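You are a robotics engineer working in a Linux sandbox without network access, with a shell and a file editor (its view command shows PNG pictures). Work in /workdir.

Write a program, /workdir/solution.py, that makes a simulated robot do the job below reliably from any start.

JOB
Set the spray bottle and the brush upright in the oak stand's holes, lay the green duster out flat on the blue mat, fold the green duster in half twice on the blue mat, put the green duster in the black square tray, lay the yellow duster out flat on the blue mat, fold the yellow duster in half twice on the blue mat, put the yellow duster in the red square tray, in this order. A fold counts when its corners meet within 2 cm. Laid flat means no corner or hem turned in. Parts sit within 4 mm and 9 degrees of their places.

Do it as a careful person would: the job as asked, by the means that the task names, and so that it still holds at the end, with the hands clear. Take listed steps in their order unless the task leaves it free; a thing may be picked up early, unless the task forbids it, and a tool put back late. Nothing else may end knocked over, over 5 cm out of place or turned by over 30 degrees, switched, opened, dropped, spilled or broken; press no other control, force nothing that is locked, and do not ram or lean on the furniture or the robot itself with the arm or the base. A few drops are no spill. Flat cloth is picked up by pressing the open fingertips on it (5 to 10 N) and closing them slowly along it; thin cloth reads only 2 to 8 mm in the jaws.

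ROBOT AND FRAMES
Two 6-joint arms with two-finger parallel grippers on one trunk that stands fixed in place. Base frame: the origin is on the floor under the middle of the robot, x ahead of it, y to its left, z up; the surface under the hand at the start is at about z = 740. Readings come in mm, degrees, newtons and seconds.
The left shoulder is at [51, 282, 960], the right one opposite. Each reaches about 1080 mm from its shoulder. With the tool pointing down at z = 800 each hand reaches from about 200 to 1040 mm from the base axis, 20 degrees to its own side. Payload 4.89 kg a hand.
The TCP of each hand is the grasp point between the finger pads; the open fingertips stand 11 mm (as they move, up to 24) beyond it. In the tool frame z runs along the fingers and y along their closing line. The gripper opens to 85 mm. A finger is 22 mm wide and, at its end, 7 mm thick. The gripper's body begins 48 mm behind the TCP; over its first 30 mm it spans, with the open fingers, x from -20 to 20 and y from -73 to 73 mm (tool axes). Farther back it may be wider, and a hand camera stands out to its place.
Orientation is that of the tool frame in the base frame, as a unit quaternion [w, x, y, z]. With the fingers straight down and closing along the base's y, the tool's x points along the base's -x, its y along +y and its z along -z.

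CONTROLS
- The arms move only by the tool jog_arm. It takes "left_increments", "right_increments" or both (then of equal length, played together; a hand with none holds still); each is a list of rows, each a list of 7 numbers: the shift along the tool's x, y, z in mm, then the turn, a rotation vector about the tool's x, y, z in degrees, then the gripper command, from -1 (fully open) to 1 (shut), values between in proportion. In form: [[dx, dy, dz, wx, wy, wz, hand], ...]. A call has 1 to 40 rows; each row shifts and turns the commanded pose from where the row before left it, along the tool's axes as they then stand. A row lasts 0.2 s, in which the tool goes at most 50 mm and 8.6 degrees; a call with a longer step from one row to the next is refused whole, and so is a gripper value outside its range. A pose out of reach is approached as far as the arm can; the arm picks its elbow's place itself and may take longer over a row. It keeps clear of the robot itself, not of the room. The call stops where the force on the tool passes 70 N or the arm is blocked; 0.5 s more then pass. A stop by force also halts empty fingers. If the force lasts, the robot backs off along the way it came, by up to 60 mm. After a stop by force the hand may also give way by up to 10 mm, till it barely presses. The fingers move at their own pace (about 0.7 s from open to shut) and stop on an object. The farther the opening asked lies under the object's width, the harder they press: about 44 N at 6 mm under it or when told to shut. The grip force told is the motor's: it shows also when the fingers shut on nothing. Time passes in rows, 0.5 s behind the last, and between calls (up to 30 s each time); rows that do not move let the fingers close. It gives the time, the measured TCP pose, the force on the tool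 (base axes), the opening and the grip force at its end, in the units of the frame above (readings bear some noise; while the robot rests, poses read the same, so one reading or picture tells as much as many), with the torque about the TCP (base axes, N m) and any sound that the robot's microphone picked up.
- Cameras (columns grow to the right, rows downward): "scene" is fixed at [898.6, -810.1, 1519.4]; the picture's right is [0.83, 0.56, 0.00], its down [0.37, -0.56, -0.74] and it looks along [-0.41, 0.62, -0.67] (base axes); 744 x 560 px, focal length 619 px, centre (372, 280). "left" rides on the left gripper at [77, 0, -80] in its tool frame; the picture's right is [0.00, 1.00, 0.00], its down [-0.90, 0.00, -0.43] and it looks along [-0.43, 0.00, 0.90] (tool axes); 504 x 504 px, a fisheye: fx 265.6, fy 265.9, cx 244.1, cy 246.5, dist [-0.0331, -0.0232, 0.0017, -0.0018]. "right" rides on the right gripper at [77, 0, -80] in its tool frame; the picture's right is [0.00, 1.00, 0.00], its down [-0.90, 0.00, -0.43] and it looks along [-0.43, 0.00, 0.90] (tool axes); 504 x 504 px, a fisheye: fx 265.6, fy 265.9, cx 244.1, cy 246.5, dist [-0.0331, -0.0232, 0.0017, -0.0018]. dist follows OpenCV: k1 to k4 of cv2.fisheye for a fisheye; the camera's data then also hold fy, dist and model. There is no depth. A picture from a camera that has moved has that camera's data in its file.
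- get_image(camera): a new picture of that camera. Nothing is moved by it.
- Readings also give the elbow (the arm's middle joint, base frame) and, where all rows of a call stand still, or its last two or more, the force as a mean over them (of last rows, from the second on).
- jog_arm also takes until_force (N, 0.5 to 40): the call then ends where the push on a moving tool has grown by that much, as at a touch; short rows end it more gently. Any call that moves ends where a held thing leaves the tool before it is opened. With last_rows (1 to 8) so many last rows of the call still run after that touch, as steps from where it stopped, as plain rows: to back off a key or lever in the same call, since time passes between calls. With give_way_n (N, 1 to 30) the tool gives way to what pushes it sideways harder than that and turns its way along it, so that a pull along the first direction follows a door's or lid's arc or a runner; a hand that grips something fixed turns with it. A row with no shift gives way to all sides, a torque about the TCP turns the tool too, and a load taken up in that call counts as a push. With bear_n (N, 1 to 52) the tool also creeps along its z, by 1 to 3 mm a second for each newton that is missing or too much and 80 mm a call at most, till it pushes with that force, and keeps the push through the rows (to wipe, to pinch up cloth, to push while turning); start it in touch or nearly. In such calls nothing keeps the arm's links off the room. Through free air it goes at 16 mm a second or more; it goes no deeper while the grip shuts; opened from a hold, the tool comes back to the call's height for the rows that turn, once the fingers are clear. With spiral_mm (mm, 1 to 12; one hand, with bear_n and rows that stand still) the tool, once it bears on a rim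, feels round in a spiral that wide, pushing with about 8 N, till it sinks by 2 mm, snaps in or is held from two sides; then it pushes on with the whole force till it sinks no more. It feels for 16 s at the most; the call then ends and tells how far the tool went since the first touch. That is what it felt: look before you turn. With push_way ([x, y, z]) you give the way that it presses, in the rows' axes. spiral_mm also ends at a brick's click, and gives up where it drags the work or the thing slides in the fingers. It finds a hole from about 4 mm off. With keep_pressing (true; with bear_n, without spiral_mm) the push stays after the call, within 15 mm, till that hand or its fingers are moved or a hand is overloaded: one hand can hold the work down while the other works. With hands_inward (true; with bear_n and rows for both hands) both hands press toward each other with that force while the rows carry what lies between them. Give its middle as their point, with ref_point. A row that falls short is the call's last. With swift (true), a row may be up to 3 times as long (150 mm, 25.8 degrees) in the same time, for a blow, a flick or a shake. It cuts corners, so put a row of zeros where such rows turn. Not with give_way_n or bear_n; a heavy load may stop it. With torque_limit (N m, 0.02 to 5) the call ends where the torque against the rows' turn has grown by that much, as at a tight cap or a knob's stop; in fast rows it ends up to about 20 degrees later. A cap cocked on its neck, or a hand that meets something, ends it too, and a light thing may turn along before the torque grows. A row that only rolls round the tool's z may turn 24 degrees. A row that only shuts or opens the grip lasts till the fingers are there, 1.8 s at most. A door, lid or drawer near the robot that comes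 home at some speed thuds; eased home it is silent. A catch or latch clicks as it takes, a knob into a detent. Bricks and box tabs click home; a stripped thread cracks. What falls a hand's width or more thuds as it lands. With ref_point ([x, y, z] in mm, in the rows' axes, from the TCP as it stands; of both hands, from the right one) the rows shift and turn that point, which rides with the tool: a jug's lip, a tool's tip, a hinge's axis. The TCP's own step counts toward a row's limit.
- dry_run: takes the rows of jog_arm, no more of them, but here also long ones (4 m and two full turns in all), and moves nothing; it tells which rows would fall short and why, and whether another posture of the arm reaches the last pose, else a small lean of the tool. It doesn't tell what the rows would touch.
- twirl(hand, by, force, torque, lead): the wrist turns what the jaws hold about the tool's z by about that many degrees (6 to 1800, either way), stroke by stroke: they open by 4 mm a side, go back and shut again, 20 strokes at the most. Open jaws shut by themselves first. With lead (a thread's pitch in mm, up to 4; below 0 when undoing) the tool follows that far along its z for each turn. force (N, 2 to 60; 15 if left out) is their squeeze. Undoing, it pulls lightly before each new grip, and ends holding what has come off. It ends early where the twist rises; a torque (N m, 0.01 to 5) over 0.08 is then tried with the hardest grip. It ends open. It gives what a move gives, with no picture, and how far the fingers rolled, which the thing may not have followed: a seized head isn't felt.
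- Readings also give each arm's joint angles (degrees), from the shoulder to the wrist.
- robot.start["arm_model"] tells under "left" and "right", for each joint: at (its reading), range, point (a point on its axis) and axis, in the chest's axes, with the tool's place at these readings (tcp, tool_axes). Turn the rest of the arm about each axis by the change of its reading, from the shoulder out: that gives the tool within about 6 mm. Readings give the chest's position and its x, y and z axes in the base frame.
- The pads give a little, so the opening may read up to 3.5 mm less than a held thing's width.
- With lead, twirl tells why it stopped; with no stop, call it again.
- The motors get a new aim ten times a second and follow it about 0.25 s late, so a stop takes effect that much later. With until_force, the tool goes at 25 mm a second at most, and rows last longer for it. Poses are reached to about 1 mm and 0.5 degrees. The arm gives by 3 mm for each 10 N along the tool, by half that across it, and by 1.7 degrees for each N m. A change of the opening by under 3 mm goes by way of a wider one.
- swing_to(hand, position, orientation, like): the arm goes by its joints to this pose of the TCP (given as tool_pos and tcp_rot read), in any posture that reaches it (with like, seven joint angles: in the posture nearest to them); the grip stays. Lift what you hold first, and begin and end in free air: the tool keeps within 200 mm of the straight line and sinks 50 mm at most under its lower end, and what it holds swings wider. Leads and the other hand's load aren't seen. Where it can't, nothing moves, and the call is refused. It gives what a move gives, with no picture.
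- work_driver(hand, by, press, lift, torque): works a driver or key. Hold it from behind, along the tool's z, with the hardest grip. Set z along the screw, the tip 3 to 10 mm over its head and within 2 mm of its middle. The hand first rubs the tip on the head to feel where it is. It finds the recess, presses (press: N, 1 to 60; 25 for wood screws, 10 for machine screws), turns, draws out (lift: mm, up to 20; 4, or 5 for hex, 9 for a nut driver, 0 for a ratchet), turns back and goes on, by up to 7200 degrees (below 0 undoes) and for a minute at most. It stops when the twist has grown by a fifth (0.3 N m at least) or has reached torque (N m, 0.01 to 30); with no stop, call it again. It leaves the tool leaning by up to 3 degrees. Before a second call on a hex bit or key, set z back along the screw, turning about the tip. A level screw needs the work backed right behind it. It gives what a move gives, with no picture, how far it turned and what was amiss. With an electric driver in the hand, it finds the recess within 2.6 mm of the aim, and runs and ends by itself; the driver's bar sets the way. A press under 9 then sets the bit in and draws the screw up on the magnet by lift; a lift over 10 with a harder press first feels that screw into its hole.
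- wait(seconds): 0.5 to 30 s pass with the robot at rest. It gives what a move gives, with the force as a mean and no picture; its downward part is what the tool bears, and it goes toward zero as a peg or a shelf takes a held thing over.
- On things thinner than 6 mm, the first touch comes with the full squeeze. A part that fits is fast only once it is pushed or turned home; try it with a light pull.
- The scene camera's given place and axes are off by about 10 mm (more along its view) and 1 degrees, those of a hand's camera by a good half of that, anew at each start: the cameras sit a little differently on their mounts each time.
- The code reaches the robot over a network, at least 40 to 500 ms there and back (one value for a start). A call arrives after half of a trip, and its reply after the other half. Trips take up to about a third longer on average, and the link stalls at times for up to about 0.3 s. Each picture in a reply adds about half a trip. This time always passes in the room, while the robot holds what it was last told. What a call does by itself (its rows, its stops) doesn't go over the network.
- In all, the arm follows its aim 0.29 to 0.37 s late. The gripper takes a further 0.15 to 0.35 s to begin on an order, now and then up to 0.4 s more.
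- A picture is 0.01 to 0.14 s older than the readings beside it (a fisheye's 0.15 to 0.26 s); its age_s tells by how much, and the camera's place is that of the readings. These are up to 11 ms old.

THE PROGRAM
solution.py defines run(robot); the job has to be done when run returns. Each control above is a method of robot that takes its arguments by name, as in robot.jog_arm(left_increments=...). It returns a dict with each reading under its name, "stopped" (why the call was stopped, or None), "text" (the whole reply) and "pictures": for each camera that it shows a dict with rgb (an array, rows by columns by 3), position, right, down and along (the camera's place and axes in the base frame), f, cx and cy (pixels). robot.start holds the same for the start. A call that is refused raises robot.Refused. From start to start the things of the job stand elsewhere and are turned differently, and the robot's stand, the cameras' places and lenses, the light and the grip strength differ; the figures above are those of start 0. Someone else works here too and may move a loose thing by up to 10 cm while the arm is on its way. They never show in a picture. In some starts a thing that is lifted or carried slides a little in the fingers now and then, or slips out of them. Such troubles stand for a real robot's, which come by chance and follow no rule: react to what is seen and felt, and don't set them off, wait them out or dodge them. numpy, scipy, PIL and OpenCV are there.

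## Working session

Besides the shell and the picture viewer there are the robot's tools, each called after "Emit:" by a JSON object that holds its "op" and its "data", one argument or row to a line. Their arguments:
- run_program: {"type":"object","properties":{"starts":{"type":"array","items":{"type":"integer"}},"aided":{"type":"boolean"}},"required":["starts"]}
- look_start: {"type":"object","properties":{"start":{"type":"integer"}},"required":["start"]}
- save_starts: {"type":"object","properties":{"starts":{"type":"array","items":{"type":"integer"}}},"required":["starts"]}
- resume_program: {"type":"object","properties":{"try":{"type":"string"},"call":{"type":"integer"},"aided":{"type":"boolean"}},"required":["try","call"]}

Start 0 reads:
t: 0.0
left_tool_pos: [497.5, 258.0, 1070.4]
left_tcp_rot: [0.0, 0.0, 1.0, 0.0]
left_ft_force: [-0.7, 0.3, 0.0]
left_moment: [0.01, 0.01, -0.02]
left_grip_width: 85.1
left_finger_force: 0.1
left_joint angles: [3.6, -5.2, 0.0, 105.6, 100.4, 90.0, 3.6]
left_elbow: [22.2, 415.2, 1383.1]
right_tool_pos: [405.9, -614.5, 1008.2]
right_tcp_rot: [0.0, 0.0, 1.0, 0.0]
right_ft_force: [-0.4, -0.1, -0.3]
right_moment: [0.02, -0.01, 0.02]
right_grip_width: 85.2
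right_finger_force: 0.1
right_joint angles: [-49.0, -13.4, 0.0, 121.7, 108.3, 90.0, -49.0]
right_elbow: [1.4, -340.5, 1373.5]
chest position: [-0.1, 0.0, 959.9]
chest axes: [[1.0, -0.0002, 0.0], [0.0002, 1.0, 0.0], [0.0, 0.0, 1.0]]
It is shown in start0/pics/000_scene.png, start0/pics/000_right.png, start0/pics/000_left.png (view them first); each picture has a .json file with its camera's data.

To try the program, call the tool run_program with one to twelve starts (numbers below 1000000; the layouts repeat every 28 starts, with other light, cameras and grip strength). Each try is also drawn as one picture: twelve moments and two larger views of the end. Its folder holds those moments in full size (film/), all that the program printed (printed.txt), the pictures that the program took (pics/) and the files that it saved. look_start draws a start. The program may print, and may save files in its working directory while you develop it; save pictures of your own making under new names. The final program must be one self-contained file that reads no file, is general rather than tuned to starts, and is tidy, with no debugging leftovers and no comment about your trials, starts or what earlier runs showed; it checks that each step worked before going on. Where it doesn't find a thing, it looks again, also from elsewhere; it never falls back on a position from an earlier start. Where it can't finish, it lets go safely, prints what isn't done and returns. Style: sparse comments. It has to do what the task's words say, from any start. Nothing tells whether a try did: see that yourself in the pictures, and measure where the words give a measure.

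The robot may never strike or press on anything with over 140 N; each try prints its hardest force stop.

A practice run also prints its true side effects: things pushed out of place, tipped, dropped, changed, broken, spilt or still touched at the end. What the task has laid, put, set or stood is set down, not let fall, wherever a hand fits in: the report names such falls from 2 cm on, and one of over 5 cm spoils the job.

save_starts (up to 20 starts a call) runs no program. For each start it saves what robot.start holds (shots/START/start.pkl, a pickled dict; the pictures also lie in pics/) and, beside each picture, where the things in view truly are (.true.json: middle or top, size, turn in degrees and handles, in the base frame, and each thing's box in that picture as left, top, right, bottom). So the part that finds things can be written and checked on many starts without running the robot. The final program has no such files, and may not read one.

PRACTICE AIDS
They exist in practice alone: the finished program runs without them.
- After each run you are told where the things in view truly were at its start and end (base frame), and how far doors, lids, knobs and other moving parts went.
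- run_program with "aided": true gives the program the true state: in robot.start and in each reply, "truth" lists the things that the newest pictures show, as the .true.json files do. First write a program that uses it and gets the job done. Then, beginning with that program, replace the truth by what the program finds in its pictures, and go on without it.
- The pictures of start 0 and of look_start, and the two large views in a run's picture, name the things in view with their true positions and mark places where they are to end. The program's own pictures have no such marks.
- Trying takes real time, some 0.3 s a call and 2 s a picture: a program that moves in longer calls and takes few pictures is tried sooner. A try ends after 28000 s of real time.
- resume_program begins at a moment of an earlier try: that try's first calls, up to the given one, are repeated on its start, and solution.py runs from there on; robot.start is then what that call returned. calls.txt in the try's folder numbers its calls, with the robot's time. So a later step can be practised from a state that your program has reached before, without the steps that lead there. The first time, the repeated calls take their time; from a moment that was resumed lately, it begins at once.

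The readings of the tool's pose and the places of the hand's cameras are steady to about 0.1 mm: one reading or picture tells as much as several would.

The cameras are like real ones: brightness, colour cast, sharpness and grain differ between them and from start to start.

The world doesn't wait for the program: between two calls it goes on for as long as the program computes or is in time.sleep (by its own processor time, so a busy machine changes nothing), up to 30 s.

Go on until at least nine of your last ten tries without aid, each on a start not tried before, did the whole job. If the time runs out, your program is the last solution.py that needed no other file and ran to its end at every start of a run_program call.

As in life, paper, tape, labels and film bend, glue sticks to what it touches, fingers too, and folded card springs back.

```bash
cd /workdir; ls -laR . | head -50; nproc; free -g; python3 --version; python3 -c "import numpy, scipy, cv2, PIL; print(numpy.__version__, scipy.__version__, cv2.__version__, PIL.__version__)"; for f in start0/pics/*.json; do echo $f; cat $f; echo; done
```

```text
.:
total 16
drwxr-xr-x  4 agent agent 4096 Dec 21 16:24 .
drwxr-xr-x 22 root  root  4096 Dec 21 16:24 ..
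drwxr-xr-x  2 agent agent 4096 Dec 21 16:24 pics
drwxr-xr-x  3 agent agent 4096 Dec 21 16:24 start0

./pics:
total 8
drwxr-xr-x 2 agent agent 4096 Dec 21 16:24 .
drwxr-xr-x 4 agent agent 4096 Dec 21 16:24 ..

./start0:
total 12
drwxr-xr-x 3 agent agent 4096 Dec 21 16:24 .
drwxr-xr-x 4 agent agent 4096 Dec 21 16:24 ..
drwxr-xr-x 2 agent agent 4096 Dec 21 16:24 pics

./start0/pics:
total 1184
drwxr-xr-x 2 agent agent   4096 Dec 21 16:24 .
drwxr-xr-x 3 agent agent   4096 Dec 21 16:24 ..
-rw-r--r-- 1 agent agent    265 Jan  1  1970 000_left.json
-rw-r--r-- 1 agent agent 296979 Jan  1  1970 000_left.png
-rw-r--r-- 1 agent agent    271 Jan  1  1970 000_right.json
-rw-r--r-- 1 agent agent 290945 Jan  1  1970 000_right.png
-rw-r--r-- 1 agent agent    196 Jan  1  1970 000_scene.json
-rw-r--r-- 1 agent agent 594140 Jan  1  1970 000_scene.png
2
               total        used        free      shared  buff/cache   available
Mem:               3           0           3           0           0           3
Swap:              0           0           0
Python 3.13.15
2.3.5 1.16.1 4.12.0 12.3.0
start0/pics/000_left.json
{"position": [420.2, 257.8, 1150.4], "right": [0.0005, 1.0, 0.0007], "down": [0.9028, -0.0008, 0.43], "along": [0.43, 0.0005, -0.9028], "f": 265.6, "cx": 244.1, "cy": 246.5, "fy": 265.9, "dist": [-0.0331, -0.0232, 0.0017, -0.0018], "model": "fisheye", "age_s": 0.2}
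start0/pics/000_right.json
{"position": [328.9, -614.1, 1087.5], "right": [0.0007, 1.0, 0.0009], "down": [0.9029, -0.001, 0.4297], "along": [0.4297, 0.0005, -0.9029], "f": 265.6, "cx": 244.1, "cy": 246.5, "fy": 265.9, "dist": [-0.0331, -0.0232, 0.0017, -0.0018], "model": "fisheye", "age_s": 0.211}
start0/pics/000_scene.json
{"position": [898.6, -810.1, 1519.4], "right": [0.8301, 0.5576, 0.0], "down": [0.3741, -0.5569, -0.7415], "along": [-0.4135, 0.6156, -0.6709], "f": 618.6, "cx": 372.0, "cy": 280.0, "age_s": 0.041}
```

View /workdir/start0/pics/000_scene.png

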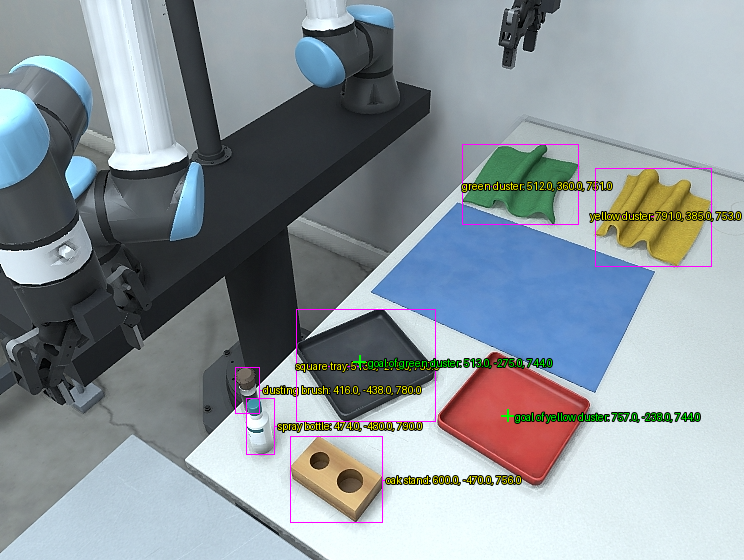

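View /workdir/start0/pics/000_right.png

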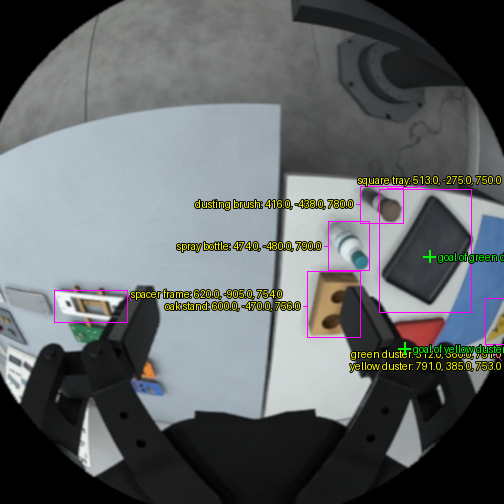

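View /workdir/start0/pics/000_left.png

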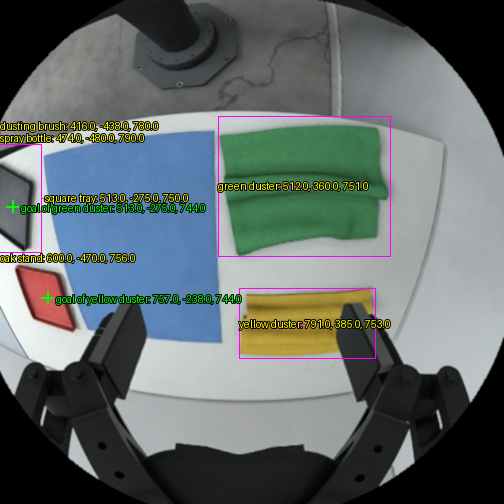

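Emit:
{"op": "save_starts", "data": {
  "starts": [0,1,2,3,4,5,6,7,8,9,10,11,12,13,14,15,16,17,18,19]
}}

```text
shots/0: start.pkl, pics/000_scene.true.json, pics/000_right.true.json, pics/000_left.true.json
shots/1: start.pkl, pics/000_scene.true.json, pics/000_right.true.json, pics/000_left.true.json
shots/2: start.pkl, pics/000_scene.true.json, pics/000_right.true.json, pics/000_left.true.json
shots/3: start.pkl, pics/000_scene.true.json, pics/000_right.true.json, pics/000_left.true.json
shots/4: start.pkl, pics/000_scene.true.json, pics/000_right.true.json, pics/000_left.true.json
shots/5: start.pkl, pics/000_scene.true.json, pics/000_right.true.json, pics/000_left.true.json
shots/6: start.pkl, pics/000_scene.true.json, pics/000_right.true.json, pics/000_left.true.json
shots/7: start.pkl, pics/000_scene.true.json, pics/000_right.true.json, pics/000_left.true.json
shots/8: start.pkl, pics/000_scene.true.json, pics/000_right.true.json, pics/000_left.true.json
shots/9: start.pkl, pics/000_scene.true.json, pics/000_right.true.json, pics/000_left.true.json
shots/10: start.pkl, pics/000_scene.true.json, pics/000_right.true.json, pics/000_left.true.json
shots/11: start.pkl, pics/000_scene.true.json, pics/000_right.true.json, pics/000_left.true.json
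shots/12: start.pkl, pics/000_scene.true.json, pics/000_right.true.json, pics/000_left.true.json
shots/13: start.pkl, pics/000_scene.true.json, pics/000_right.true.json, pics/000_left.true.json
shots/14: start.pkl, pics/000_scene.true.json, pics/000_right.true.json, pics/000_left.true.json
shots/15: start.pkl, pics/000_scene.true.json, pics/000_right.true.json, pics/000_left.true.json
shots/16: start.pkl, pics/000_scene.true.json, pics/000_right.true.json, pics/000_left.true.json
shots/17: start.pkl, pics/000_scene.true.json, pics/000_right.true.json, pics/000_left.true.json
shots/18: start.pkl, pics/000_scene.true.json, pics/000_right.true.json, pics/000_left.true.json
shots/19: start.pkl, pics/000_scene.true.json, pics/000_right.true.json, pics/000_left.true.json
```

Emit:
{"op": "save_starts", "data": {
  "starts": [20,21,22,23,24,25,26,27]
}}

```text
shots/20: start.pkl, pics/000_scene.true.json, pics/000_right.true.json, pics/000_left.true.json
shots/21: start.pkl, pics/000_scene.true.json, pics/000_right.true.json, pics/000_left.true.json
shots/22: start.pkl, pics/000_scene.true.json, pics/000_right.true.json, pics/000_left.true.json
shots/23: start.pkl, pics/000_scene.true.json, pics/000_right.true.json, pics/000_left.true.json
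shots/24: start.pkl, pics/000_scene.true.json, pics/000_right.true.json, pics/000_left.true.json
shots/25: start.pkl, pics/000_scene.true.json, pics/000_right.true.json, pics/000_left.true.json
shots/26: start.pkl, pics/000_scene.true.json, pics/000_right.true.json, pics/000_left.true.json
shots/27: start.pkl, pics/000_scene.true.json, pics/000_right.true.json, pics/000_left.true.json
```

```bash
cd /workdir; ls -la shots/0 shots/0/pics; cat shots/0/pics/000_scene.true.json; echo; cat shots/0/pics/000_right.true.json; echo; python3 -c "
import pickle,pprint
s=pickle.load(open('shots/0/start.pkl','rb'))
for k,v in s.items():
    if k=='pictures':
        for c,p in v.items(): print(c,{a:(b if a!='rgb' else b.shape) for a,b in p.items()})
    else: print(repr(k),repr(v))
"
```

```text
shots/0:
total 2728
drwxr-xr-x  3 agent agent    4096 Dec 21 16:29 .
drwxr-xr-x 30 agent agent    4096 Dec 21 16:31 ..
drwxr-xr-x  2 agent agent    4096 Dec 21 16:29 pics
-rw-r--r--  1 agent agent 2778858 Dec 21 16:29 start.pkl

shots/0/pics:
total 1180
drwxr-xr-x 2 agent agent   4096 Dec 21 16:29 .
drwxr-xr-x 3 agent agent   4096 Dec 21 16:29 ..
-rw-r--r-- 1 agent agent    265 Jan  1  1970 000_left.json
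-rw-r--r-- 1 agent agent 290749 Jan  1  1970 000_left.png
-rw-r--r-- 1 agent agent   1564 Jan  1  1970 000_left.true.json
-rw-r--r-- 1 agent agent    271 Jan  1  1970 000_right.json
-rw-r--r-- 1 agent agent 287973 Jan  1  1970 000_right.png
-rw-r--r-- 1 agent agent   1594 Jan  1  1970 000_right.true.json
-rw-r--r-- 1 agent agent    196 Jan  1  1970 000_scene.json
-rw-r--r-- 1 agent agent 593503 Jan  1  1970 000_scene.png
-rw-r--r-- 1 agent agent   1566 Jan  1  1970 000_scene.true.json
{"time_s": 0.0, "things": [{"name": "oak stand", "centre": [600.0, -470.0, 756.0], "size": [110.0, 60.0, 32.0], "yaw": 178.0, "tilt": 0, "foot_top_z": [740.0, 772.0], "box": [290, 436, 382, 522]}, {"name": "spray bottle", "centre": [474.0, -480.0, 790.0], "size": [32.0, 32.0, 100.0], "yaw": -56.0, "tilt": 0, "foot_top_z": [740.0, 840.0], "box": [246, 398, 274, 454]}, {"name": "dusting brush", "centre": [416.0, -438.0, 780.0], "size": [29.0, 29.0, 81.0], "yaw": -108.0, "tilt": 0, "foot_top_z": [740.0, 821.0], "box": [235, 367, 259, 413]}, {"name": "green duster", "centre": [512.0, 360.0, 751.0], "corners": [[629.0, 251.0, 743.0], [593.0, 498.0, 743.0], [402.0, 473.0, 743.0], [433.0, 222.0, 743.0]], "top_z": 777.0, "box": [462, 144, 578, 224]}, {"name": "blue mat", "top": [635.0, 45.0, 742.0], "size": [336.0, 416.0], "yaw": -90.0}, {"name": "duster tray black", "top": [513.0, -275.0, 744.0], "size": [164.0, 164.0], "yaw": -26.0}, {"name": "yellow duster", "centre": [791.0, 385.0, 753.0], "corners": [[875.0, 251.0, 744.0], [883.0, 507.0, 744.0], [703.0, 517.0, 744.0], [712.0, 264.0, 743.0]], "top_z": 778.0, "box": [595, 168, 711, 266]}, {"name": "duster tray red", "top": [757.0, -238.0, 744.0], "size": [164.0, 164.0], "yaw": -95.0}, {"name": "square tray", "centre": [513.0, -275.0, 750.0], "size":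 [170.0, 170.0, 20.0], "yaw": -26.0, "tilt": 0, "foot_top_z": [740.0, 760.0], "box": [296, 309, 435, 421]}, {"name": "spacer frame", "centre": [620.0, -905.0, 754.0], "size": [184.0, 56.0, 4.0], "yaw": -90.0, "tilt": 0, "foot_top_z": [752.0, 756.0]}]}
{"time_s": 0.0, "things": [{"name": "oak stand", "centre": [600.0, -470.0, 756.0], "size": [110.0, 60.0, 32.0], "yaw": 178.0, "tilt": 0, "foot_top_z": [740.0, 772.0], "box": [307, 271, 360, 337]}, {"name": "spray bottle", "centre": [474.0, -480.0, 790.0], "size": [32.0, 32.0, 100.0], "yaw": -56.0, "tilt": 0, "foot_top_z": [740.0, 840.0], "box": [328, 221, 369, 270]}, {"name": "dusting brush", "centre": [416.0, -438.0, 780.0], "size": [29.0, 29.0, 81.0], "yaw": -108.0, "tilt": 0, "foot_top_z": [740.0, 821.0], "box": [360, 186, 403, 223]}, {"name": "green duster", "centre": [512.0, 360.0, 751.0], "corners": [[629.0, 251.0, 743.0], [593.0, 498.0, 743.0], [402.0, 473.0, 743.0], [433.0, 222.0, 743.0]], "top_z": 777.0, "box": [513, 259, 520, 285]}, {"name": "blue mat", "top": [635.0, 45.0, 742.0], "size": [336.0, 416.0], "yaw": -90.0}, {"name": "duster tray black", "top": [513.0, -275.0, 744.0], "size": [164.0, 164.0], "yaw": -26.0}, {"name": "yellow duster", "centre": [791.0, 385.0, 753.0], "corners": [[875.0, 251.0, 744.0], [883.0, 507.0, 744.0], [703.0, 517.0, 744.0], [712.0, 264.0, 743.0]], "top_z": 778.0, "box": [485, 298, 517, 344]}, {"name": "duster tray red", "top": [757.0, -238.0, 744.0], "size": [164.0, 164.0], "yaw": -95.0}, {"name": "square tray", "centre": [513.0, -275.0, 750.0], "size": [170.0, 170.0, 20.0], "yaw": -26.0, "tilt": 0, "foot_top_z": [740.0, 760.0], "box": [379, 189, 471, 312]}, {"name": "spacer frame", "centre": [620.0, -905.0, 754.0], "size": [184.0, 56.0, 4.0], "yaw": -90.0, "tilt": 0, "foot_top_z":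 [752.0, 756.0], "box": [54, 290, 127, 322]}]}
'stopped' None
'text' 't: 0.0\nleft_tool_pos: [497.5, 258.0, 1070.4]\nleft_tcp_rot: [0.0, 0.0, 1.0, 0.0]\nleft_ft_force: [-0.7, 0.3, 0.0]\nleft_moment: [0.01, 0.01, -0.02]\nleft_grip_width: 85.1\nleft_finger_force: 0.1\nleft_joint angles: [3.6, -5.2, 0.0, 105.6, 100.4, 90.0, 3.6]\nleft_elbow: [22.2, 415.2, 1383.1]\nright_tool_pos: [405.9, -614.5, 1008.2]\nright_tcp_rot: [0.0, 0.0, 1.0, 0.0]\nright_ft_force: [-0.4, -0.1, -0.3]\nright_moment: [0.02, -0.01, 0.02]\nright_grip_width: 85.2\nright_finger_force: 0.1\nright_joint angles: [-49.0, -13.4, 0.0, 121.7, 108.3, 90.0, -49.0]\nright_elbow: [1.4, -340.5, 1373.5]\nchest position: [-0.1, 0.0, 959.9]\nchest axes: [[1.0, -0.0002, 0.0], [0.0002, 1.0, 0.0], [0.0, 0.0, 1.0]]'
't' 0.0
'left_tool_pos' [497.5, 258.0, 1070.4]
'left_tcp_rot' [0.0, 0.0, 1.0, 0.0]
'left_ft_force' [-0.7, 0.3, 0.0]
'left_moment' [0.01, 0.01, -0.02]
'left_grip_width' 85.1
'left_finger_force' 0.1
'left_joint angles' [3.6, -5.2, 0.0, 105.6, 100.4, 90.0, 3.6]
'left_elbow' [22.2, 415.2, 1383.1]
'right_tool_pos' [405.9, -614.5, 1008.2]
'right_tcp_rot' [0.0, 0.0, 1.0, 0.0]
'right_ft_force' [-0.4, -0.1, -0.3]
'right_moment' [0.02, -0.01, 0.02]
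'right_grip_width' 85.2
'right_finger_force' 0.1
'right_joint angles' [-49.0, -13.4, 0.0, 121.7, 108.3, 90.0, -49.0]
'right_elbow' [1.4, -340.5, 1373.5]
'chest position' [-0.1, 0.0, 959.9]
'chest axes' [[1.0, -0.0002, 0.0], [0.0002, 1.0, 0.0], [0.0, 0.0, 1.0]]
scene {'position': array([ 898.6, -810.1, 1519.4]), 'right': array([0.8301, 0.5576, 0.    ]), 'down': array([ 0.3741, -0.5569, -0.7415]), 'along': array([-0.4135,  0.6156, -0.6709]), 'f': 618.6, 'cx': 372.0, 'cy': 280.0, 'age_s': 0.041, 'rgb': (560, 744, 3)}
right {'position': array([ 328.9, -614.1, 1087.5]), 'right': array([7.e-04, 1.e+00, 9.e-04]), 'down': array([ 0.9029, -0.001 ,  0.4297]), 'along': array([ 4.297e-01,  5.000e-04, -9.029e-01]), 'f': 265.6, 'cx': 244.1, 'cy': 246.5, 'fy': 265.9, 'dist': array([-0.0331, -0.0232,  0.0017, -0.0018]), 'model': 'fisheye', 'age_s': 0.211, 'rgb': (504, 504, 3)}
left {'position': array([ 420.2,  257.8, 1150.4]), 'right': array([5.e-04, 1.e+00, 7.e-04]), 'down': array([ 9.028e-01, -8.000e-04,  4.300e-01]), 'along': array([ 4.300e-01,  5.000e-04, -9.028e-01]), 'f': 265.6, 'cx': 244.1, 'cy': 246.5, 'fy': 265.9, 'dist': array([-0.0331, -0.0232,  0.0017, -0.0018]), 'model': 'fisheye', 'age_s': 0.2, 'rgb': (504, 504, 3)}
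'arm_model' {'left': {'at': [3.63, -5.2, 0.0, 105.59, 100.39, 90.0, 3.62], 'range': [[-170.0, 170.0], [-95.0, 112.0], [0.0, 0.0], [2.0, 164.0], [-66.0, 273.0], [-170.0, 170.0], [-175.0, 175.0]], 'point': [[60.0, 420.0, 0.0], [51.3, 282.3, 0.0], [51.3, 282.3, 0.0], [21.1, 415.4, 423.3], [405.9, 391.0, 352.6], [397.9, 264.3, 352.6], [497.7, 258.0, 252.6]], 'axis': [[0.0, 0.0, -1.0], [0.0633, 0.998, 0.0], [0.0, 0.0, 0.0], [0.0633, 0.998, 0.0], [-0.0633, -0.998, 0.0], [0.998, -0.0633, 0.0], [0.0, 0.0, 1.0]], 'slides': [False, False, False, False, False, False, False], 'tcp': [497.7, 258.0, 110.5], 'tool_axes': [[-1.0, 0.0002, 0.0], [0.0002, 1.0, 0.0], [0.0, 0.0, -1.0]]}, 'right': {'at': [-49.03, -13.37, 0.0, 121.7, 108.3, 90.01, -49.0], 'range': [[-170.0, 170.0], [-95.0, 112.0], [0.0, 0.0], [2.0, 164.0], [-66.0, 273.0], [-170.0, 170.0], [-175.0, 175.0]], 'point': [[60.0, -420.0, 0.0], [164.2, -329.5, 0.0], [164.2, -329.5, 0.0], [0.8, -341.2, 413.5], [244.8, -622.2, 290.2], [340.7, -538.9, 290.2], [406.2, -614.4, 190.2]], 'axis': [[0.0, 0.0, 1.0], [0.7551, 0.6556, 0.0], [0.0, 0.0, 0.0], [0.7551, 0.6556, 0.0], [-0.7551, -0.6556, 0.0], [-0.6556, 0.7551, 0.0005], [-0.0005, 0.0002, -1.0]], 'slides': [False, False, False, False, False, False, False], 'tcp': [406.1, -614.4, 48.1], 'tool_axes': [[-1.0, 0.0006, 0.0005], [0.0006, 1.0, 0.0002], [-0.0005, 0.0002, -1.0]]}}
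```

```bash
cd /workdir; mkdir -p v; python3 -c "
from PIL import Image
for b in range(5):
    M=Image.new('RGB',(744*3,560*2))
    for i in range(6):
        s=b*6+i
        if s>27: break
        M.paste(Image.open(f'shots/{s}/pics/000_scene.png'),(744*(i%3),560*(i//3)))
    M.save(f'v/scenes{b}.png')
"
```

```text
(no output)
```

View /workdir/v/scenes0.png

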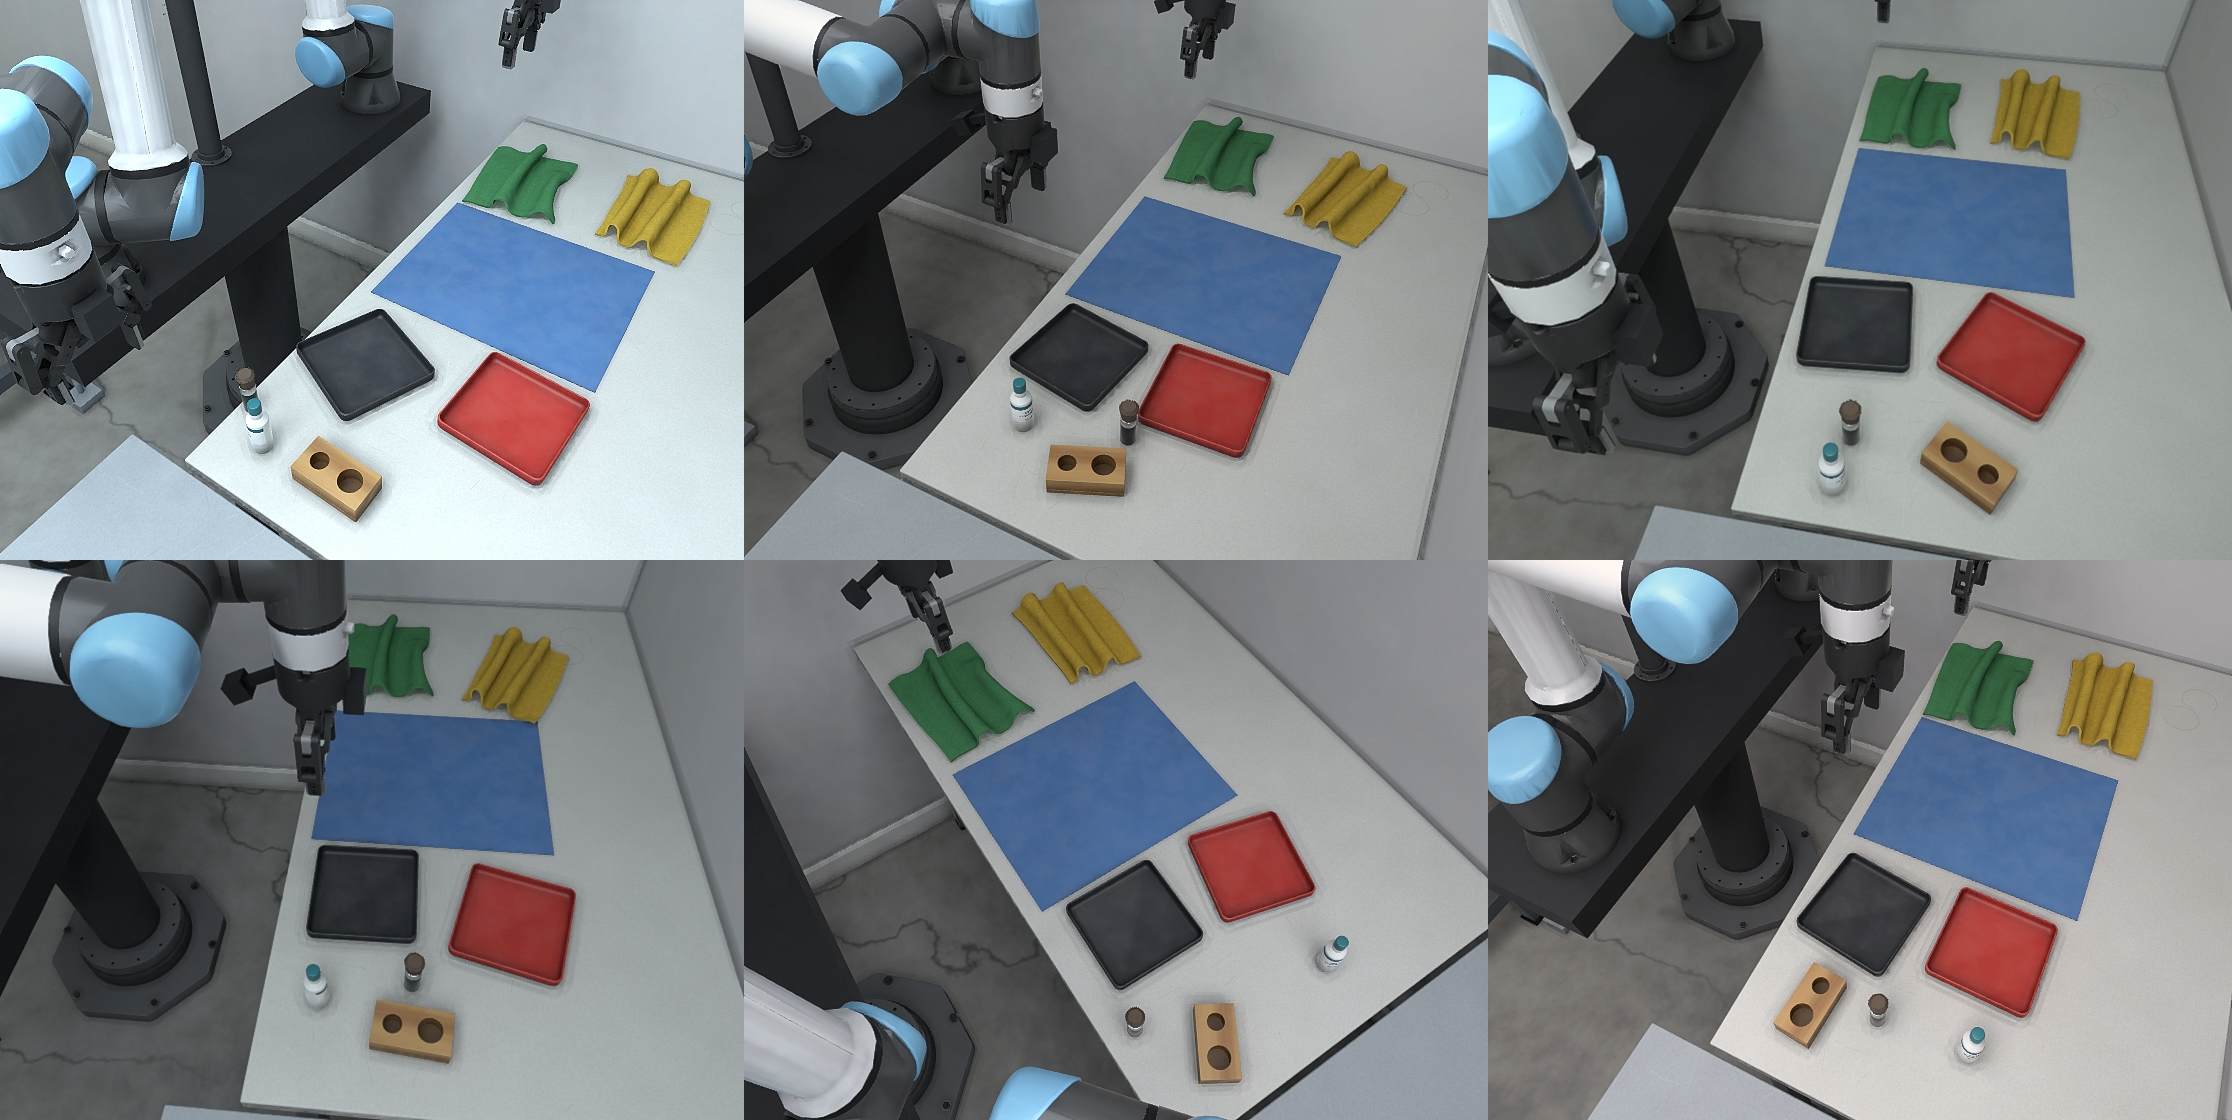

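View /workdir/v/scenes1.png

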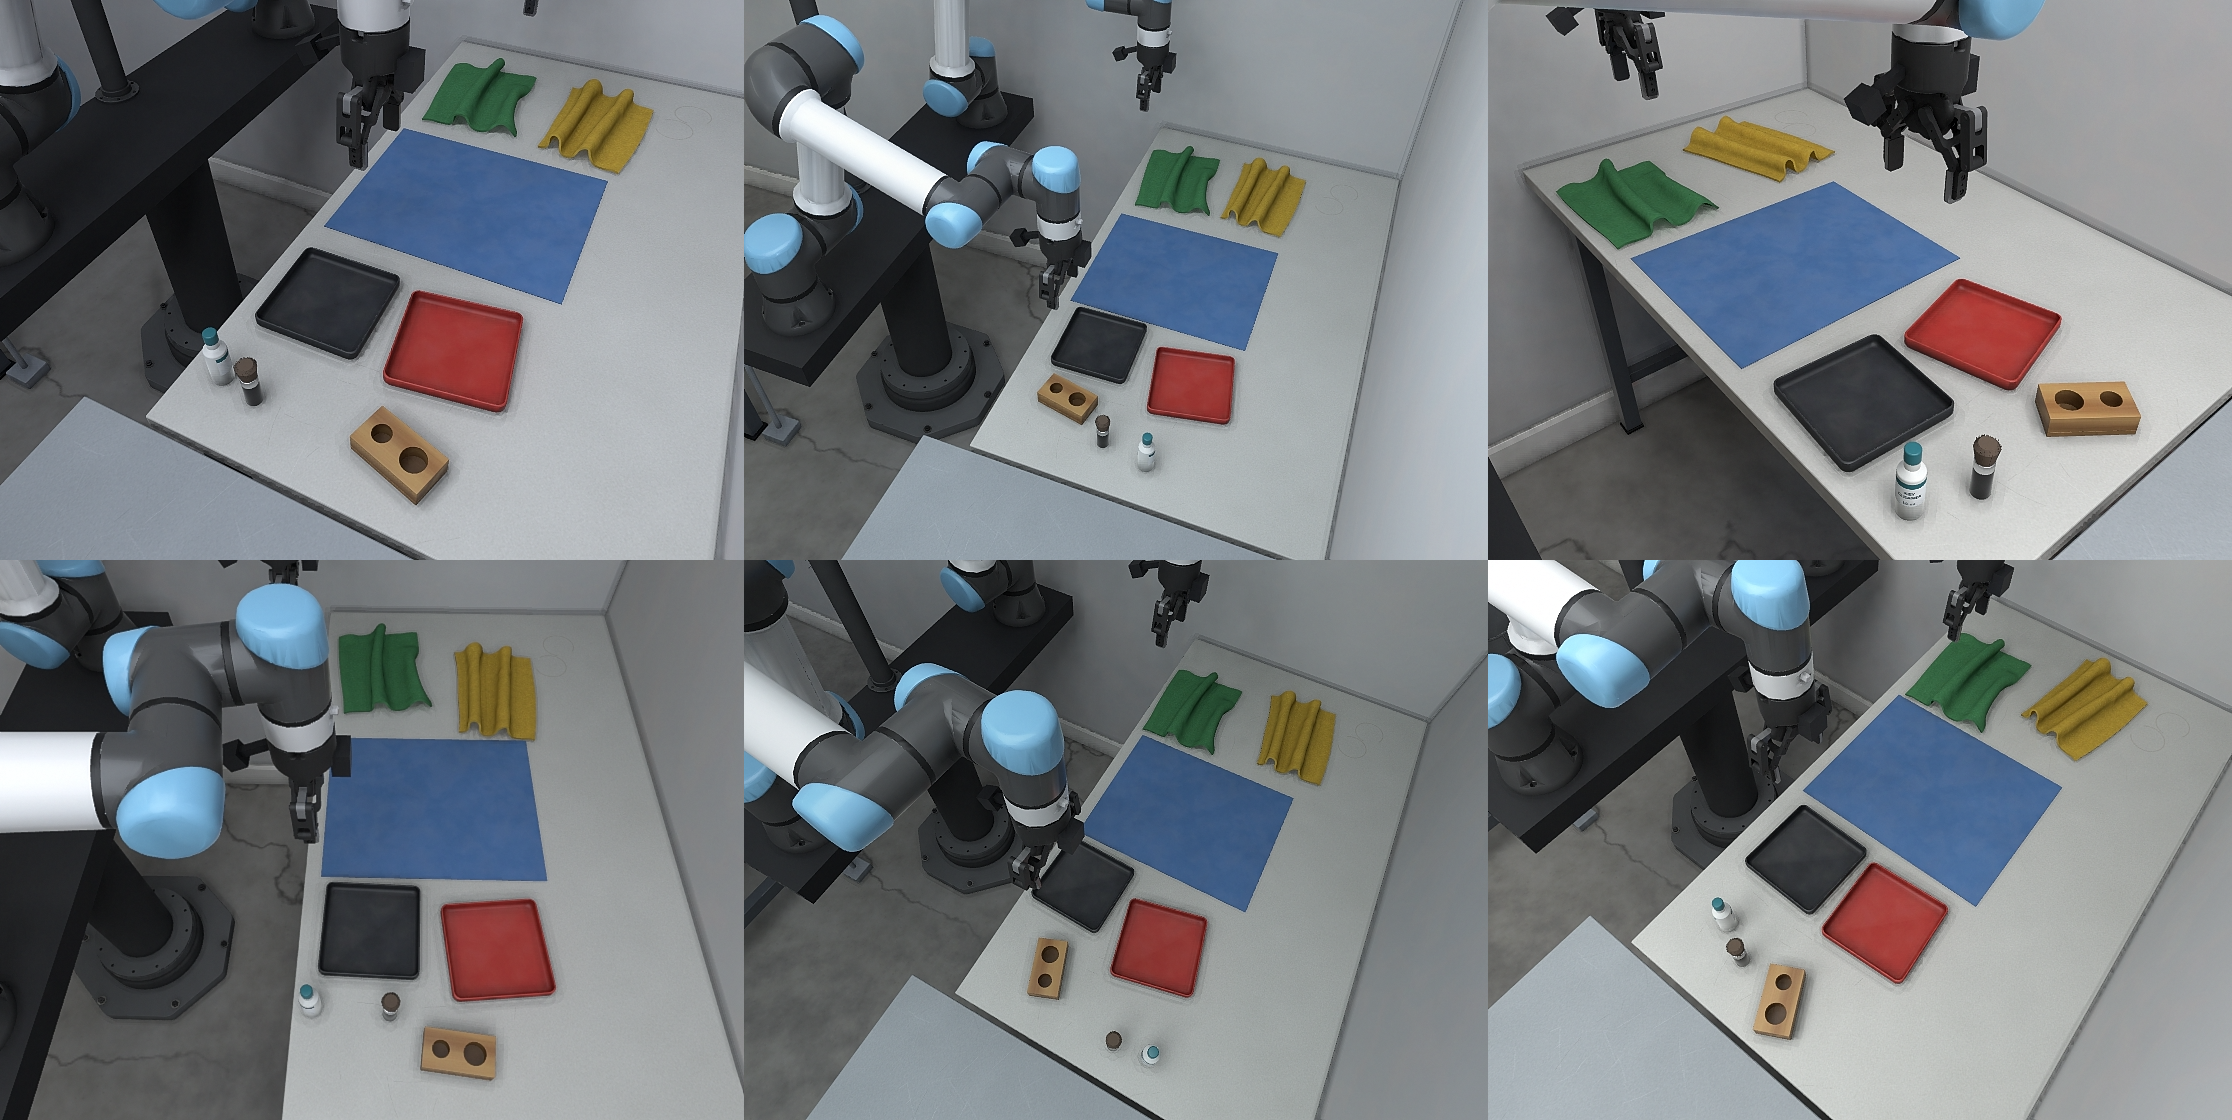

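```bash
cd /workdir; python3 -c "
import json,pickle,numpy as np
for s in range(28):
    T={}
    for c in ['scene','left','right']:
        for t in json.load(open(f'shots/{s}/pics/000_{c}.true.json'))['things']: T[t['name']]=t
    st=pickle.load(open(f'shots/{s}/start.pkl','rb'))
    f=lambda v:','.join('%d'%x for x in v)
    o=f'{s}: '
    for n in ['oak stand','spray bottle','dusting brush']:
        t=T[n]; o+=f'{n[:5]} {f(t[\"centre\"])} [{f(t[\"size\"])}] {t[\"yaw\"]:.0f}/{t[\"tilt\"]} '
    for n in ['blue mat','duster tray black','duster tray red']:
        t=T[n]; o+=f'{n[-5:]} {f(t[\"top\"])} [{f(t[\"size\"])}] {t[\"yaw\"]:.0f} '
    print(o)
    o='     '
    for n in ['green duster','yellow duster']:
        t=T[n]; c=np.array(t['corners']); e=np.linalg.norm(c-np.roll(c,1,0),axis=1); d=c[1]-c[0]
        o+=f'{n[:5]} {f(t[\"centre\"])} e {f(e)} a {np.degrees(np.arctan2(d[1],d[0])):.0f} cz {f(c[:,2])} top {t[\"top_z\"]:.0f} '
    print(o, f(st['left_tool_pos']), f(st['right_tool_pos']), f(st['pictures']['scene']['position']), [k for k in T if k not in ['oak stand','spray bottle','dusting brush','blue mat','duster tray black','duster tray red','green duster','yellow duster','square tray']])
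"
```

```text
0: oak s 600,-470,756 [110,60,32] 178/0 spray 474,-480,790 [32,32,100] -56/0 dusti 416,-438,780 [29,29,81] -108/0 e mat 635,45,742 [336,416] -90 black 513,-275,744 [164,164] -26 y red 757,-238,744 [164,164] -95 
     green 512,360,751 e 198,249,192,252 a 98 cz 743,743,743,743 top 777 yello 791,385,753 e 163,256,180,253 a 88 cz 744,744,744,743 top 778  497,258,1070 405,-614,1008 898,-810,1519 ['spacer frame']
1: oak s 843,-395,756 [110,60,32] -157/0 spray 712,-357,790 [32,32,100] 68/0 dusti 867,-310,780 [29,29,81] -89/0 e mat 835,95,742 [336,416] -90 black 724,-200,744 [164,164] -100 y red 944,-188,744 [164,164] -87 
     green 713,480,751 e 198,248,192,253 a 99 cz 743,743,743,743 top 777 yello 1002,448,753 e 255,180,252,163 a 168 cz 744,744,743,744 top 778  686,356,1018 649,-220,1055 1158,-948,1695 []
2: oak s 738,-509,756 [110,60,32] -30/0 spray 567,-556,790 [32,32,100] 78/0 dusti 579,-487,780 [29,29,81] 69/0 e mat 685,-5,742 [336,416] -90 black 553,-294,744 [164,164] -85 y red 792,-311,744 [164,164] -116 
     green 570,314,751 e 199,249,193,253 a 91 cz 743,743,743,743 top 777 yello 833,340,753 e 256,180,252,163 a 171 cz 744,744,743,744 top 778  519,209,1024 401,-639,1044 666,-909,1550 []
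3: oak s 765,-453,756 [110,60,32] 174/0 spray 628,-413,790 [32,32,100] 136/0 dusti 762,-379,780 [29,29,81] -47/0 e mat 785,45,742 [336,416] -90 black 679,-232,744 [164,164] -89 y red 915,-266,744 [164,164] -104 
     green 672,395,751 e 199,249,193,252 a 93 cz 743,743,743,743 top 777 yello 955,356,753 e 255,180,252,162 a 156 cz 744,744,743,748 top 778  601,320,1045 632,-245,1063 738,-727,1549 []
4: oak s 584,-511,756 [110,60,32] 58/0 spray 810,-506,790 [32,32,100] -33/0 dusti 495,-424,780 [29,29,81] -86/0 e mat 685,-5,742 [336,416] -90 black 591,-280,744 [164,164] -91 y red 817,-304,744 [164,164] -105 
     green 571,325,751 e 198,250,192,252 a 96 cz 743,743,743,743 top 777 yello 864,349,753 e 163,255,179,252 a 86 cz 744,744,744,743 top 778  530,181,1062 408,-635,1007 351,-620,1761 []
5: oak s 559,-497,756 [110,60,32] 85/0 spray 799,-458,790 [32,32,100] 27/0 dusti 659,-470,780 [29,29,81] -172/0 e mat 685,-5,742 [336,416] -90 black 565,-316,744 [164,164] -98 y red 780,-290,744 [164,164] -92 
     green 558,307,751 e 198,249,192,253 a 96 cz 743,743,743,743 top 777 yello 822,361,753 e 164,256,180,252 a 92 cz 744,744,744,743 top 778  542,139,1068 512,-227,1088 758,-711,1613 []
6: oak s 776,-469,756 [110,60,32] 163/0 spray 504,-462,790 [32,32,100] 164/0 dusti 564,-474,780 [29,29,81] -70/0 e mat 685,45,742 [336,416] -90 black 573,-279,744 [164,164] -89 y red 779,-281,744 [164,164] -81 
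     green 582,394,751 e 198,249,192,252 a 96 cz 743,743,743,743 top 777 yello 832,382,753 e 255,180,253,163 a 173 cz 744,744,743,744 top 778  684,310,1006 632,-233,1029 924,-811,1451 []
7: oak s 687,-396,756 [110,60,32] 169/0 spray 885,-476,790 [32,32,100] 158/0 dusti 790,-460,780 [29,29,81] -69/0 e mat 785,45,742 [336,416] -90 black 692,-232,744 [164,164] -88 y red 913,-264,744 [164,164] -79 
     green 675,397,751 e 198,249,192,253 a 99 cz 743,743,743,743 top 777 yello 906,411,753 e 164,256,180,252 a 86 cz 744,744,744,743 top 778  608,314,1041 658,-333,1013 1094,-1254,2045 []
8: oak s 759,-470,756 [110,60,32] -37/0 spray 498,-432,790 [32,32,100] -48/0 dusti 575,-466,780 [29,29,81] -79/0 e mat 685,45,742 [336,416] -90 black 561,-276,744 [164,164] -94 y red 778,-283,744 [164,164] -74 
     green 562,382,751 e 199,250,193,252 a 93 cz 743,743,743,743 top 777 yello 854,414,753 e 163,256,179,252 a 104 cz 744,744,744,743 top 778  527,190,1035 628,-292,1050 145,-782,1402 []
9: oak s 811,-435,756 [110,60,32] 173/0 spray 578,-366,790 [32,32,100] -91/0 dusti 705,-374,780 [29,29,81] 44/0 e mat 785,45,742 [336,416] -90 black 671,-231,744 [164,164] -92 y red 885,-261,744 [164,164] -85 
     green 680,421,751 e 198,249,193,252 a 97 cz 743,743,743,743 top 777 yello 936,352,753 e 255,179,252,163 a 174 cz 744,744,743,744 top 778  531,179,1082 596,-190,1069 689,-608,1667 []
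10: oak s 687,-433,756 [110,60,32] -69/0 spray 936,-482,790 [32,32,100] -53/0 dusti 867,-495,780 [29,29,81] 107/0 e mat 785,45,742 [336,416] -90 black 654,-237,744 [164,164] -93 y red 863,-284,744 [164,164] -78 
     green 659,361,751 e 199,250,193,253 a 93 cz 743,743,743,743 top 777 yello 937,402,753 e 163,255,179,252 a 97 cz 744,744,744,743 top 778  613,211,1085 673,-344,1085 891,-583,1723 []
11: oak s 729,-476,756 [110,60,32] 117/0 spray 560,-429,790 [32,32,100] -120/0 dusti 627,-462,780 [29,29,81] 83/0 e mat 685,45,742 [336,416] -90 black 586,-242,744 [164,164] -92 y red 781,-253,744 [164,164] -86 
     green 578,353,751 e 199,250,193,253 a 93 cz 743,743,743,743 top 777 yello 827,439,753 e 255,180,251,163 a 167 cz 744,744,743,744 top 778  609,207,1018 581,-230,1049 957,-572,1687 []
12: oak s 897,-408,756 [110,60,32] 159/0 spray 737,-453,790 [32,32,100] -26/0 dusti 661,-470,780 [29,29,81] 59/0 e mat 735,45,742 [336,416] -90 black 616,-261,744 [164,164] -87 y red 870,-240,744 [164,164] -78 
     green 615,381,751 e 198,249,193,253 a 97 cz 743,743,743,743 top 777 yello 874,402,753 e 256,180,252,162 a 168 cz 744,744,743,744 top 778  613,236,1084 404,-610,1047 904,-914,1501 []
13: oak s 979,-520,756 [110,60,32] 66/0 spray 811,-515,790 [32,32,100] 94/0 dusti 734,-461,780 [29,29,81] -69/0 e mat 835,-5,742 [336,416] -90 black 726,-300,744 [164,164] -95 y red 955,-321,744 [164,164] -77 
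     green 716,314,751 e 250,193,252,199 a 178 cz 743,743,743,743 top 777 yello 982,350,753 e 164,255,180,252 a 102 cz 744,744,744,743 top 778  535,166,1078 582,-285,1089 1035,-1122,1777 []
14: oak s 619,-449,756 [110,60,32] 133/0 spray 473,-461,790 [32,32,100] -116/0 dusti 468,-389,780 [29,29,81] 56/0 e mat 635,45,742 [336,416] -90 black 540,-229,744 [164,164] -90 y red 760,-260,744 [164,164] -103 
     green 513,365,751 e 199,249,193,253 a 89 cz 743,743,743,743 top 777 yello 780,429,753 e 256,180,253,163 a 160 cz 744,744,743,744 top 778  526,192,1077 667,-259,1002 972,516,1652 []
15: oak s 844,-475,756 [110,60,32] -24/0 spray 530,-464,790 [32,32,100] 12/0 dusti 616,-480,780 [29,29,81] 95/0 e mat 735,-5,742 [336,416] -90 black 617,-329,744 [164,164] -92 y red 854,-306,744 [164,164] -96 
     green 623,338,751 e 198,249,193,252 a 99 cz 743,743,743,743 top 777 yello 896,296,753 e 255,180,251,164 a 161 cz 744,744,743,747 top 778  588,253,1005 588,-364,1018 1045,407,1742 []
16: oak s 777,-433,756 [110,60,32] -39/0 spray 510,-463,790 [32,32,100] 140/0 dusti 622,-493,780 [29,29,81] 128/0 e mat 685,45,742 [336,416] -90 black 575,-248,744 [164,164] -81 y red 803,-265,744 [164,164] -83 
     green 568,398,751 e 199,250,193,253 a 92 cz 743,743,743,743 top 777 yello 864,416,753 e 164,256,180,252 a 94 cz 744,744,744,743 top 778  702,370,1052 686,-356,1023 221,-1174,2157 []
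17: oak s 716,-435,756 [110,60,32] 93/0 spray 530,-473,790 [32,32,100] -49/0 dusti 637,-410,780 [29,29,81] 148/0 e mat 685,45,742 [336,416] -90 black 573,-245,744 [164,164] -81 y red 780,-235,744 [164,164] -90 
     green 569,412,751 e 199,249,192,252 a 99 cz 743,743,743,743 top 777 yello 836,399,753 e 255,179,252,164 a 175 cz 744,744,743,744 top 778  549,237,1028 555,-256,1076 836,-749,1495 []
18: oak s 787,-473,756 [110,60,32] -63/0 spray 691,-479,790 [32,32,100] 17/0 dusti 613,-461,780 [29,29,81] 123/0 e mat 635,-5,742 [336,416] -90 black 528,-282,744 [164,164] -86 y red 723,-285,744 [164,164] -91 
     green 525,322,751 e 198,250,193,252 a 97 cz 743,743,743,743 top 777 yello 803,366,753 e 163,256,180,251 a 102 cz 744,744,744,743 top 778  519,210,1075 403,-632,1030 449,-793,1641 []
19: oak s 754,-482,756 [110,60,32] -30/0 spray 534,-422,790 [32,32,100] 38/0 dusti 641,-522,780 [29,29,81] -132/0 e mat 635,-5,742 [336,416] -90 black 540,-290,744 [164,164] -91 y red 812,-287,744 [164,164] -70 
     green 520,391,751 e 249,192,252,199 a 176 cz 743,743,743,743 top 777 yello 814,320,753 e 164,256,180,252 a 93 cz 744,744,744,743 top 778  595,174,992 602,-338,1088 965,-760,1507 []
20: oak s 899,-409,756 [110,60,32] 41/0 spray 679,-426,790 [32,32,100] 136/0 dusti 596,-507,780 [29,29,81] -60/0 e mat 685,45,742 [336,416] -90 black 558,-240,744 [164,164] -91 y red 782,-231,744 [164,164] -93 
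     green 577,387,751 e 199,249,193,252 a 93 cz 743,743,743,743 top 777 yello 864,386,753 e 164,256,180,252 a 91 cz 744,744,744,743 top 778  572,211,1006 392,-611,1069 446,-928,1480 []
21: oak s 841,-477,756 [110,60,32] -180/0 spray 487,-487,790 [32,32,100] -111/0 dusti 655,-521,780 [29,29,81] 139/0 e mat 635,-5,742 [336,416] -90 black 538,-316,744 [164,164] -93 y red 729,-289,744 [164,164] -90 
     green 521,314,751 e 199,249,193,253 a 90 cz 743,743,743,743 top 777 yello 796,371,753 e 255,180,252,163 a 158 cz 744,744,743,744 top 778  649,271,1075 656,-379,1058 69,-754,1413 []
22: oak s 839,-450,756 [110,60,32] -40/0 spray 627,-520,790 [32,32,100] 153/0 dusti 623,-439,780 [29,29,81] 105/0 e mat 785,-5,742 [336,416] -90 black 666,-284,744 [164,164] -87 y red 878,-289,744 [164,164] -90 
     green 674,345,751 e 198,250,193,252 a 90 cz 743,743,743,743 top 777 yello 947,345,753 e 255,180,252,164 a 169 cz 744,744,743,744 top 778  574,273,1074 618,-347,1047 960,-698,1582 []
23: oak s 743,-518,756 [110,60,32] 179/0 spray 854,-437,790 [32,32,100] -143/0 dusti 701,-449,780 [29,29,81] -20/0 e mat 835,-5,742 [336,416] -90 black 723,-304,744 [164,164] -84 y red 965,-291,744 [164,164] -83 
     green 734,358,751 e 198,249,193,252 a 94 cz 743,743,743,743 top 777 yello 1023,313,753 e 256,179,253,164 a 175 cz 744,744,743,744 top 778  536,163,995 648,-310,1034 1031,-833,1430 []
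24: oak s 746,-419,756 [110,60,32] 80/0 spray 560,-448,790 [32,32,100] 5/0 dusti 496,-349,780 [29,29,81] -26/0 e mat 685,95,742 [336,416] -90 black 591,-188,744 [164,164] -92 y red 799,-210,744 [164,164] -78 
     green 560,422,751 e 199,250,192,252 a 96 cz 743,743,743,743 top 777 yello 820,428,753 e 256,180,252,163 a 158 cz 744,744,743,744 top 778  503,246,1063 521,-205,1050 996,-681,1505 []
25: oak s 715,-491,756 [110,60,32] -164/0 spray 582,-486,790 [32,32,100] -8/0 dusti 474,-509,780 [29,29,81] -72/0 e mat 635,-5,742 [336,416] -90 black 512,-329,744 [164,164] -87 y red 771,-291,744 [164,164] -94 
     green 522,326,751 e 250,193,252,199 a 178 cz 743,743,743,743 top 777 yello 815,326,753 e 164,256,180,252 a 86 cz 744,744,744,743 top 778  625,280,1020 501,-250,1093 728,-754,1598 []
26: oak s 693,-479,756 [110,60,32] 150/0 spray 560,-475,790 [32,32,100] 148/0 dusti 489,-440,780 [29,29,81] -84/0 e mat 685,-5,742 [336,416] -90 black 551,-283,744 [164,164] -91 y red 805,-279,744 [164,164] -91 
     green 581,341,751 e 198,249,193,253 a 94 cz 743,743,743,743 top 777 yello 833,329,753 e 255,180,251,164 a 168 cz 744,744,743,744 top 778  581,211,1088 625,-357,1023 848,467,1723 []
27: oak s 846,-409,756 [110,60,32] -70/0 spray 648,-394,790 [32,32,100] 148/0 dusti 974,-321,780 [29,29,81] 155/0 e mat 785,95,742 [336,416] -90 black 671,-189,744 [164,164] -87 y red 890,-180,744 [164,164] -88 
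     green 672,471,751 e 198,249,193,252 a 100 cz 743,743,743,743 top 777 yello 928,435,753 e 256,180,252,162 a 168 cz 744,744,743,744 top 778  653,348,1090 626,-199,1065 948,-732,1512 []
```

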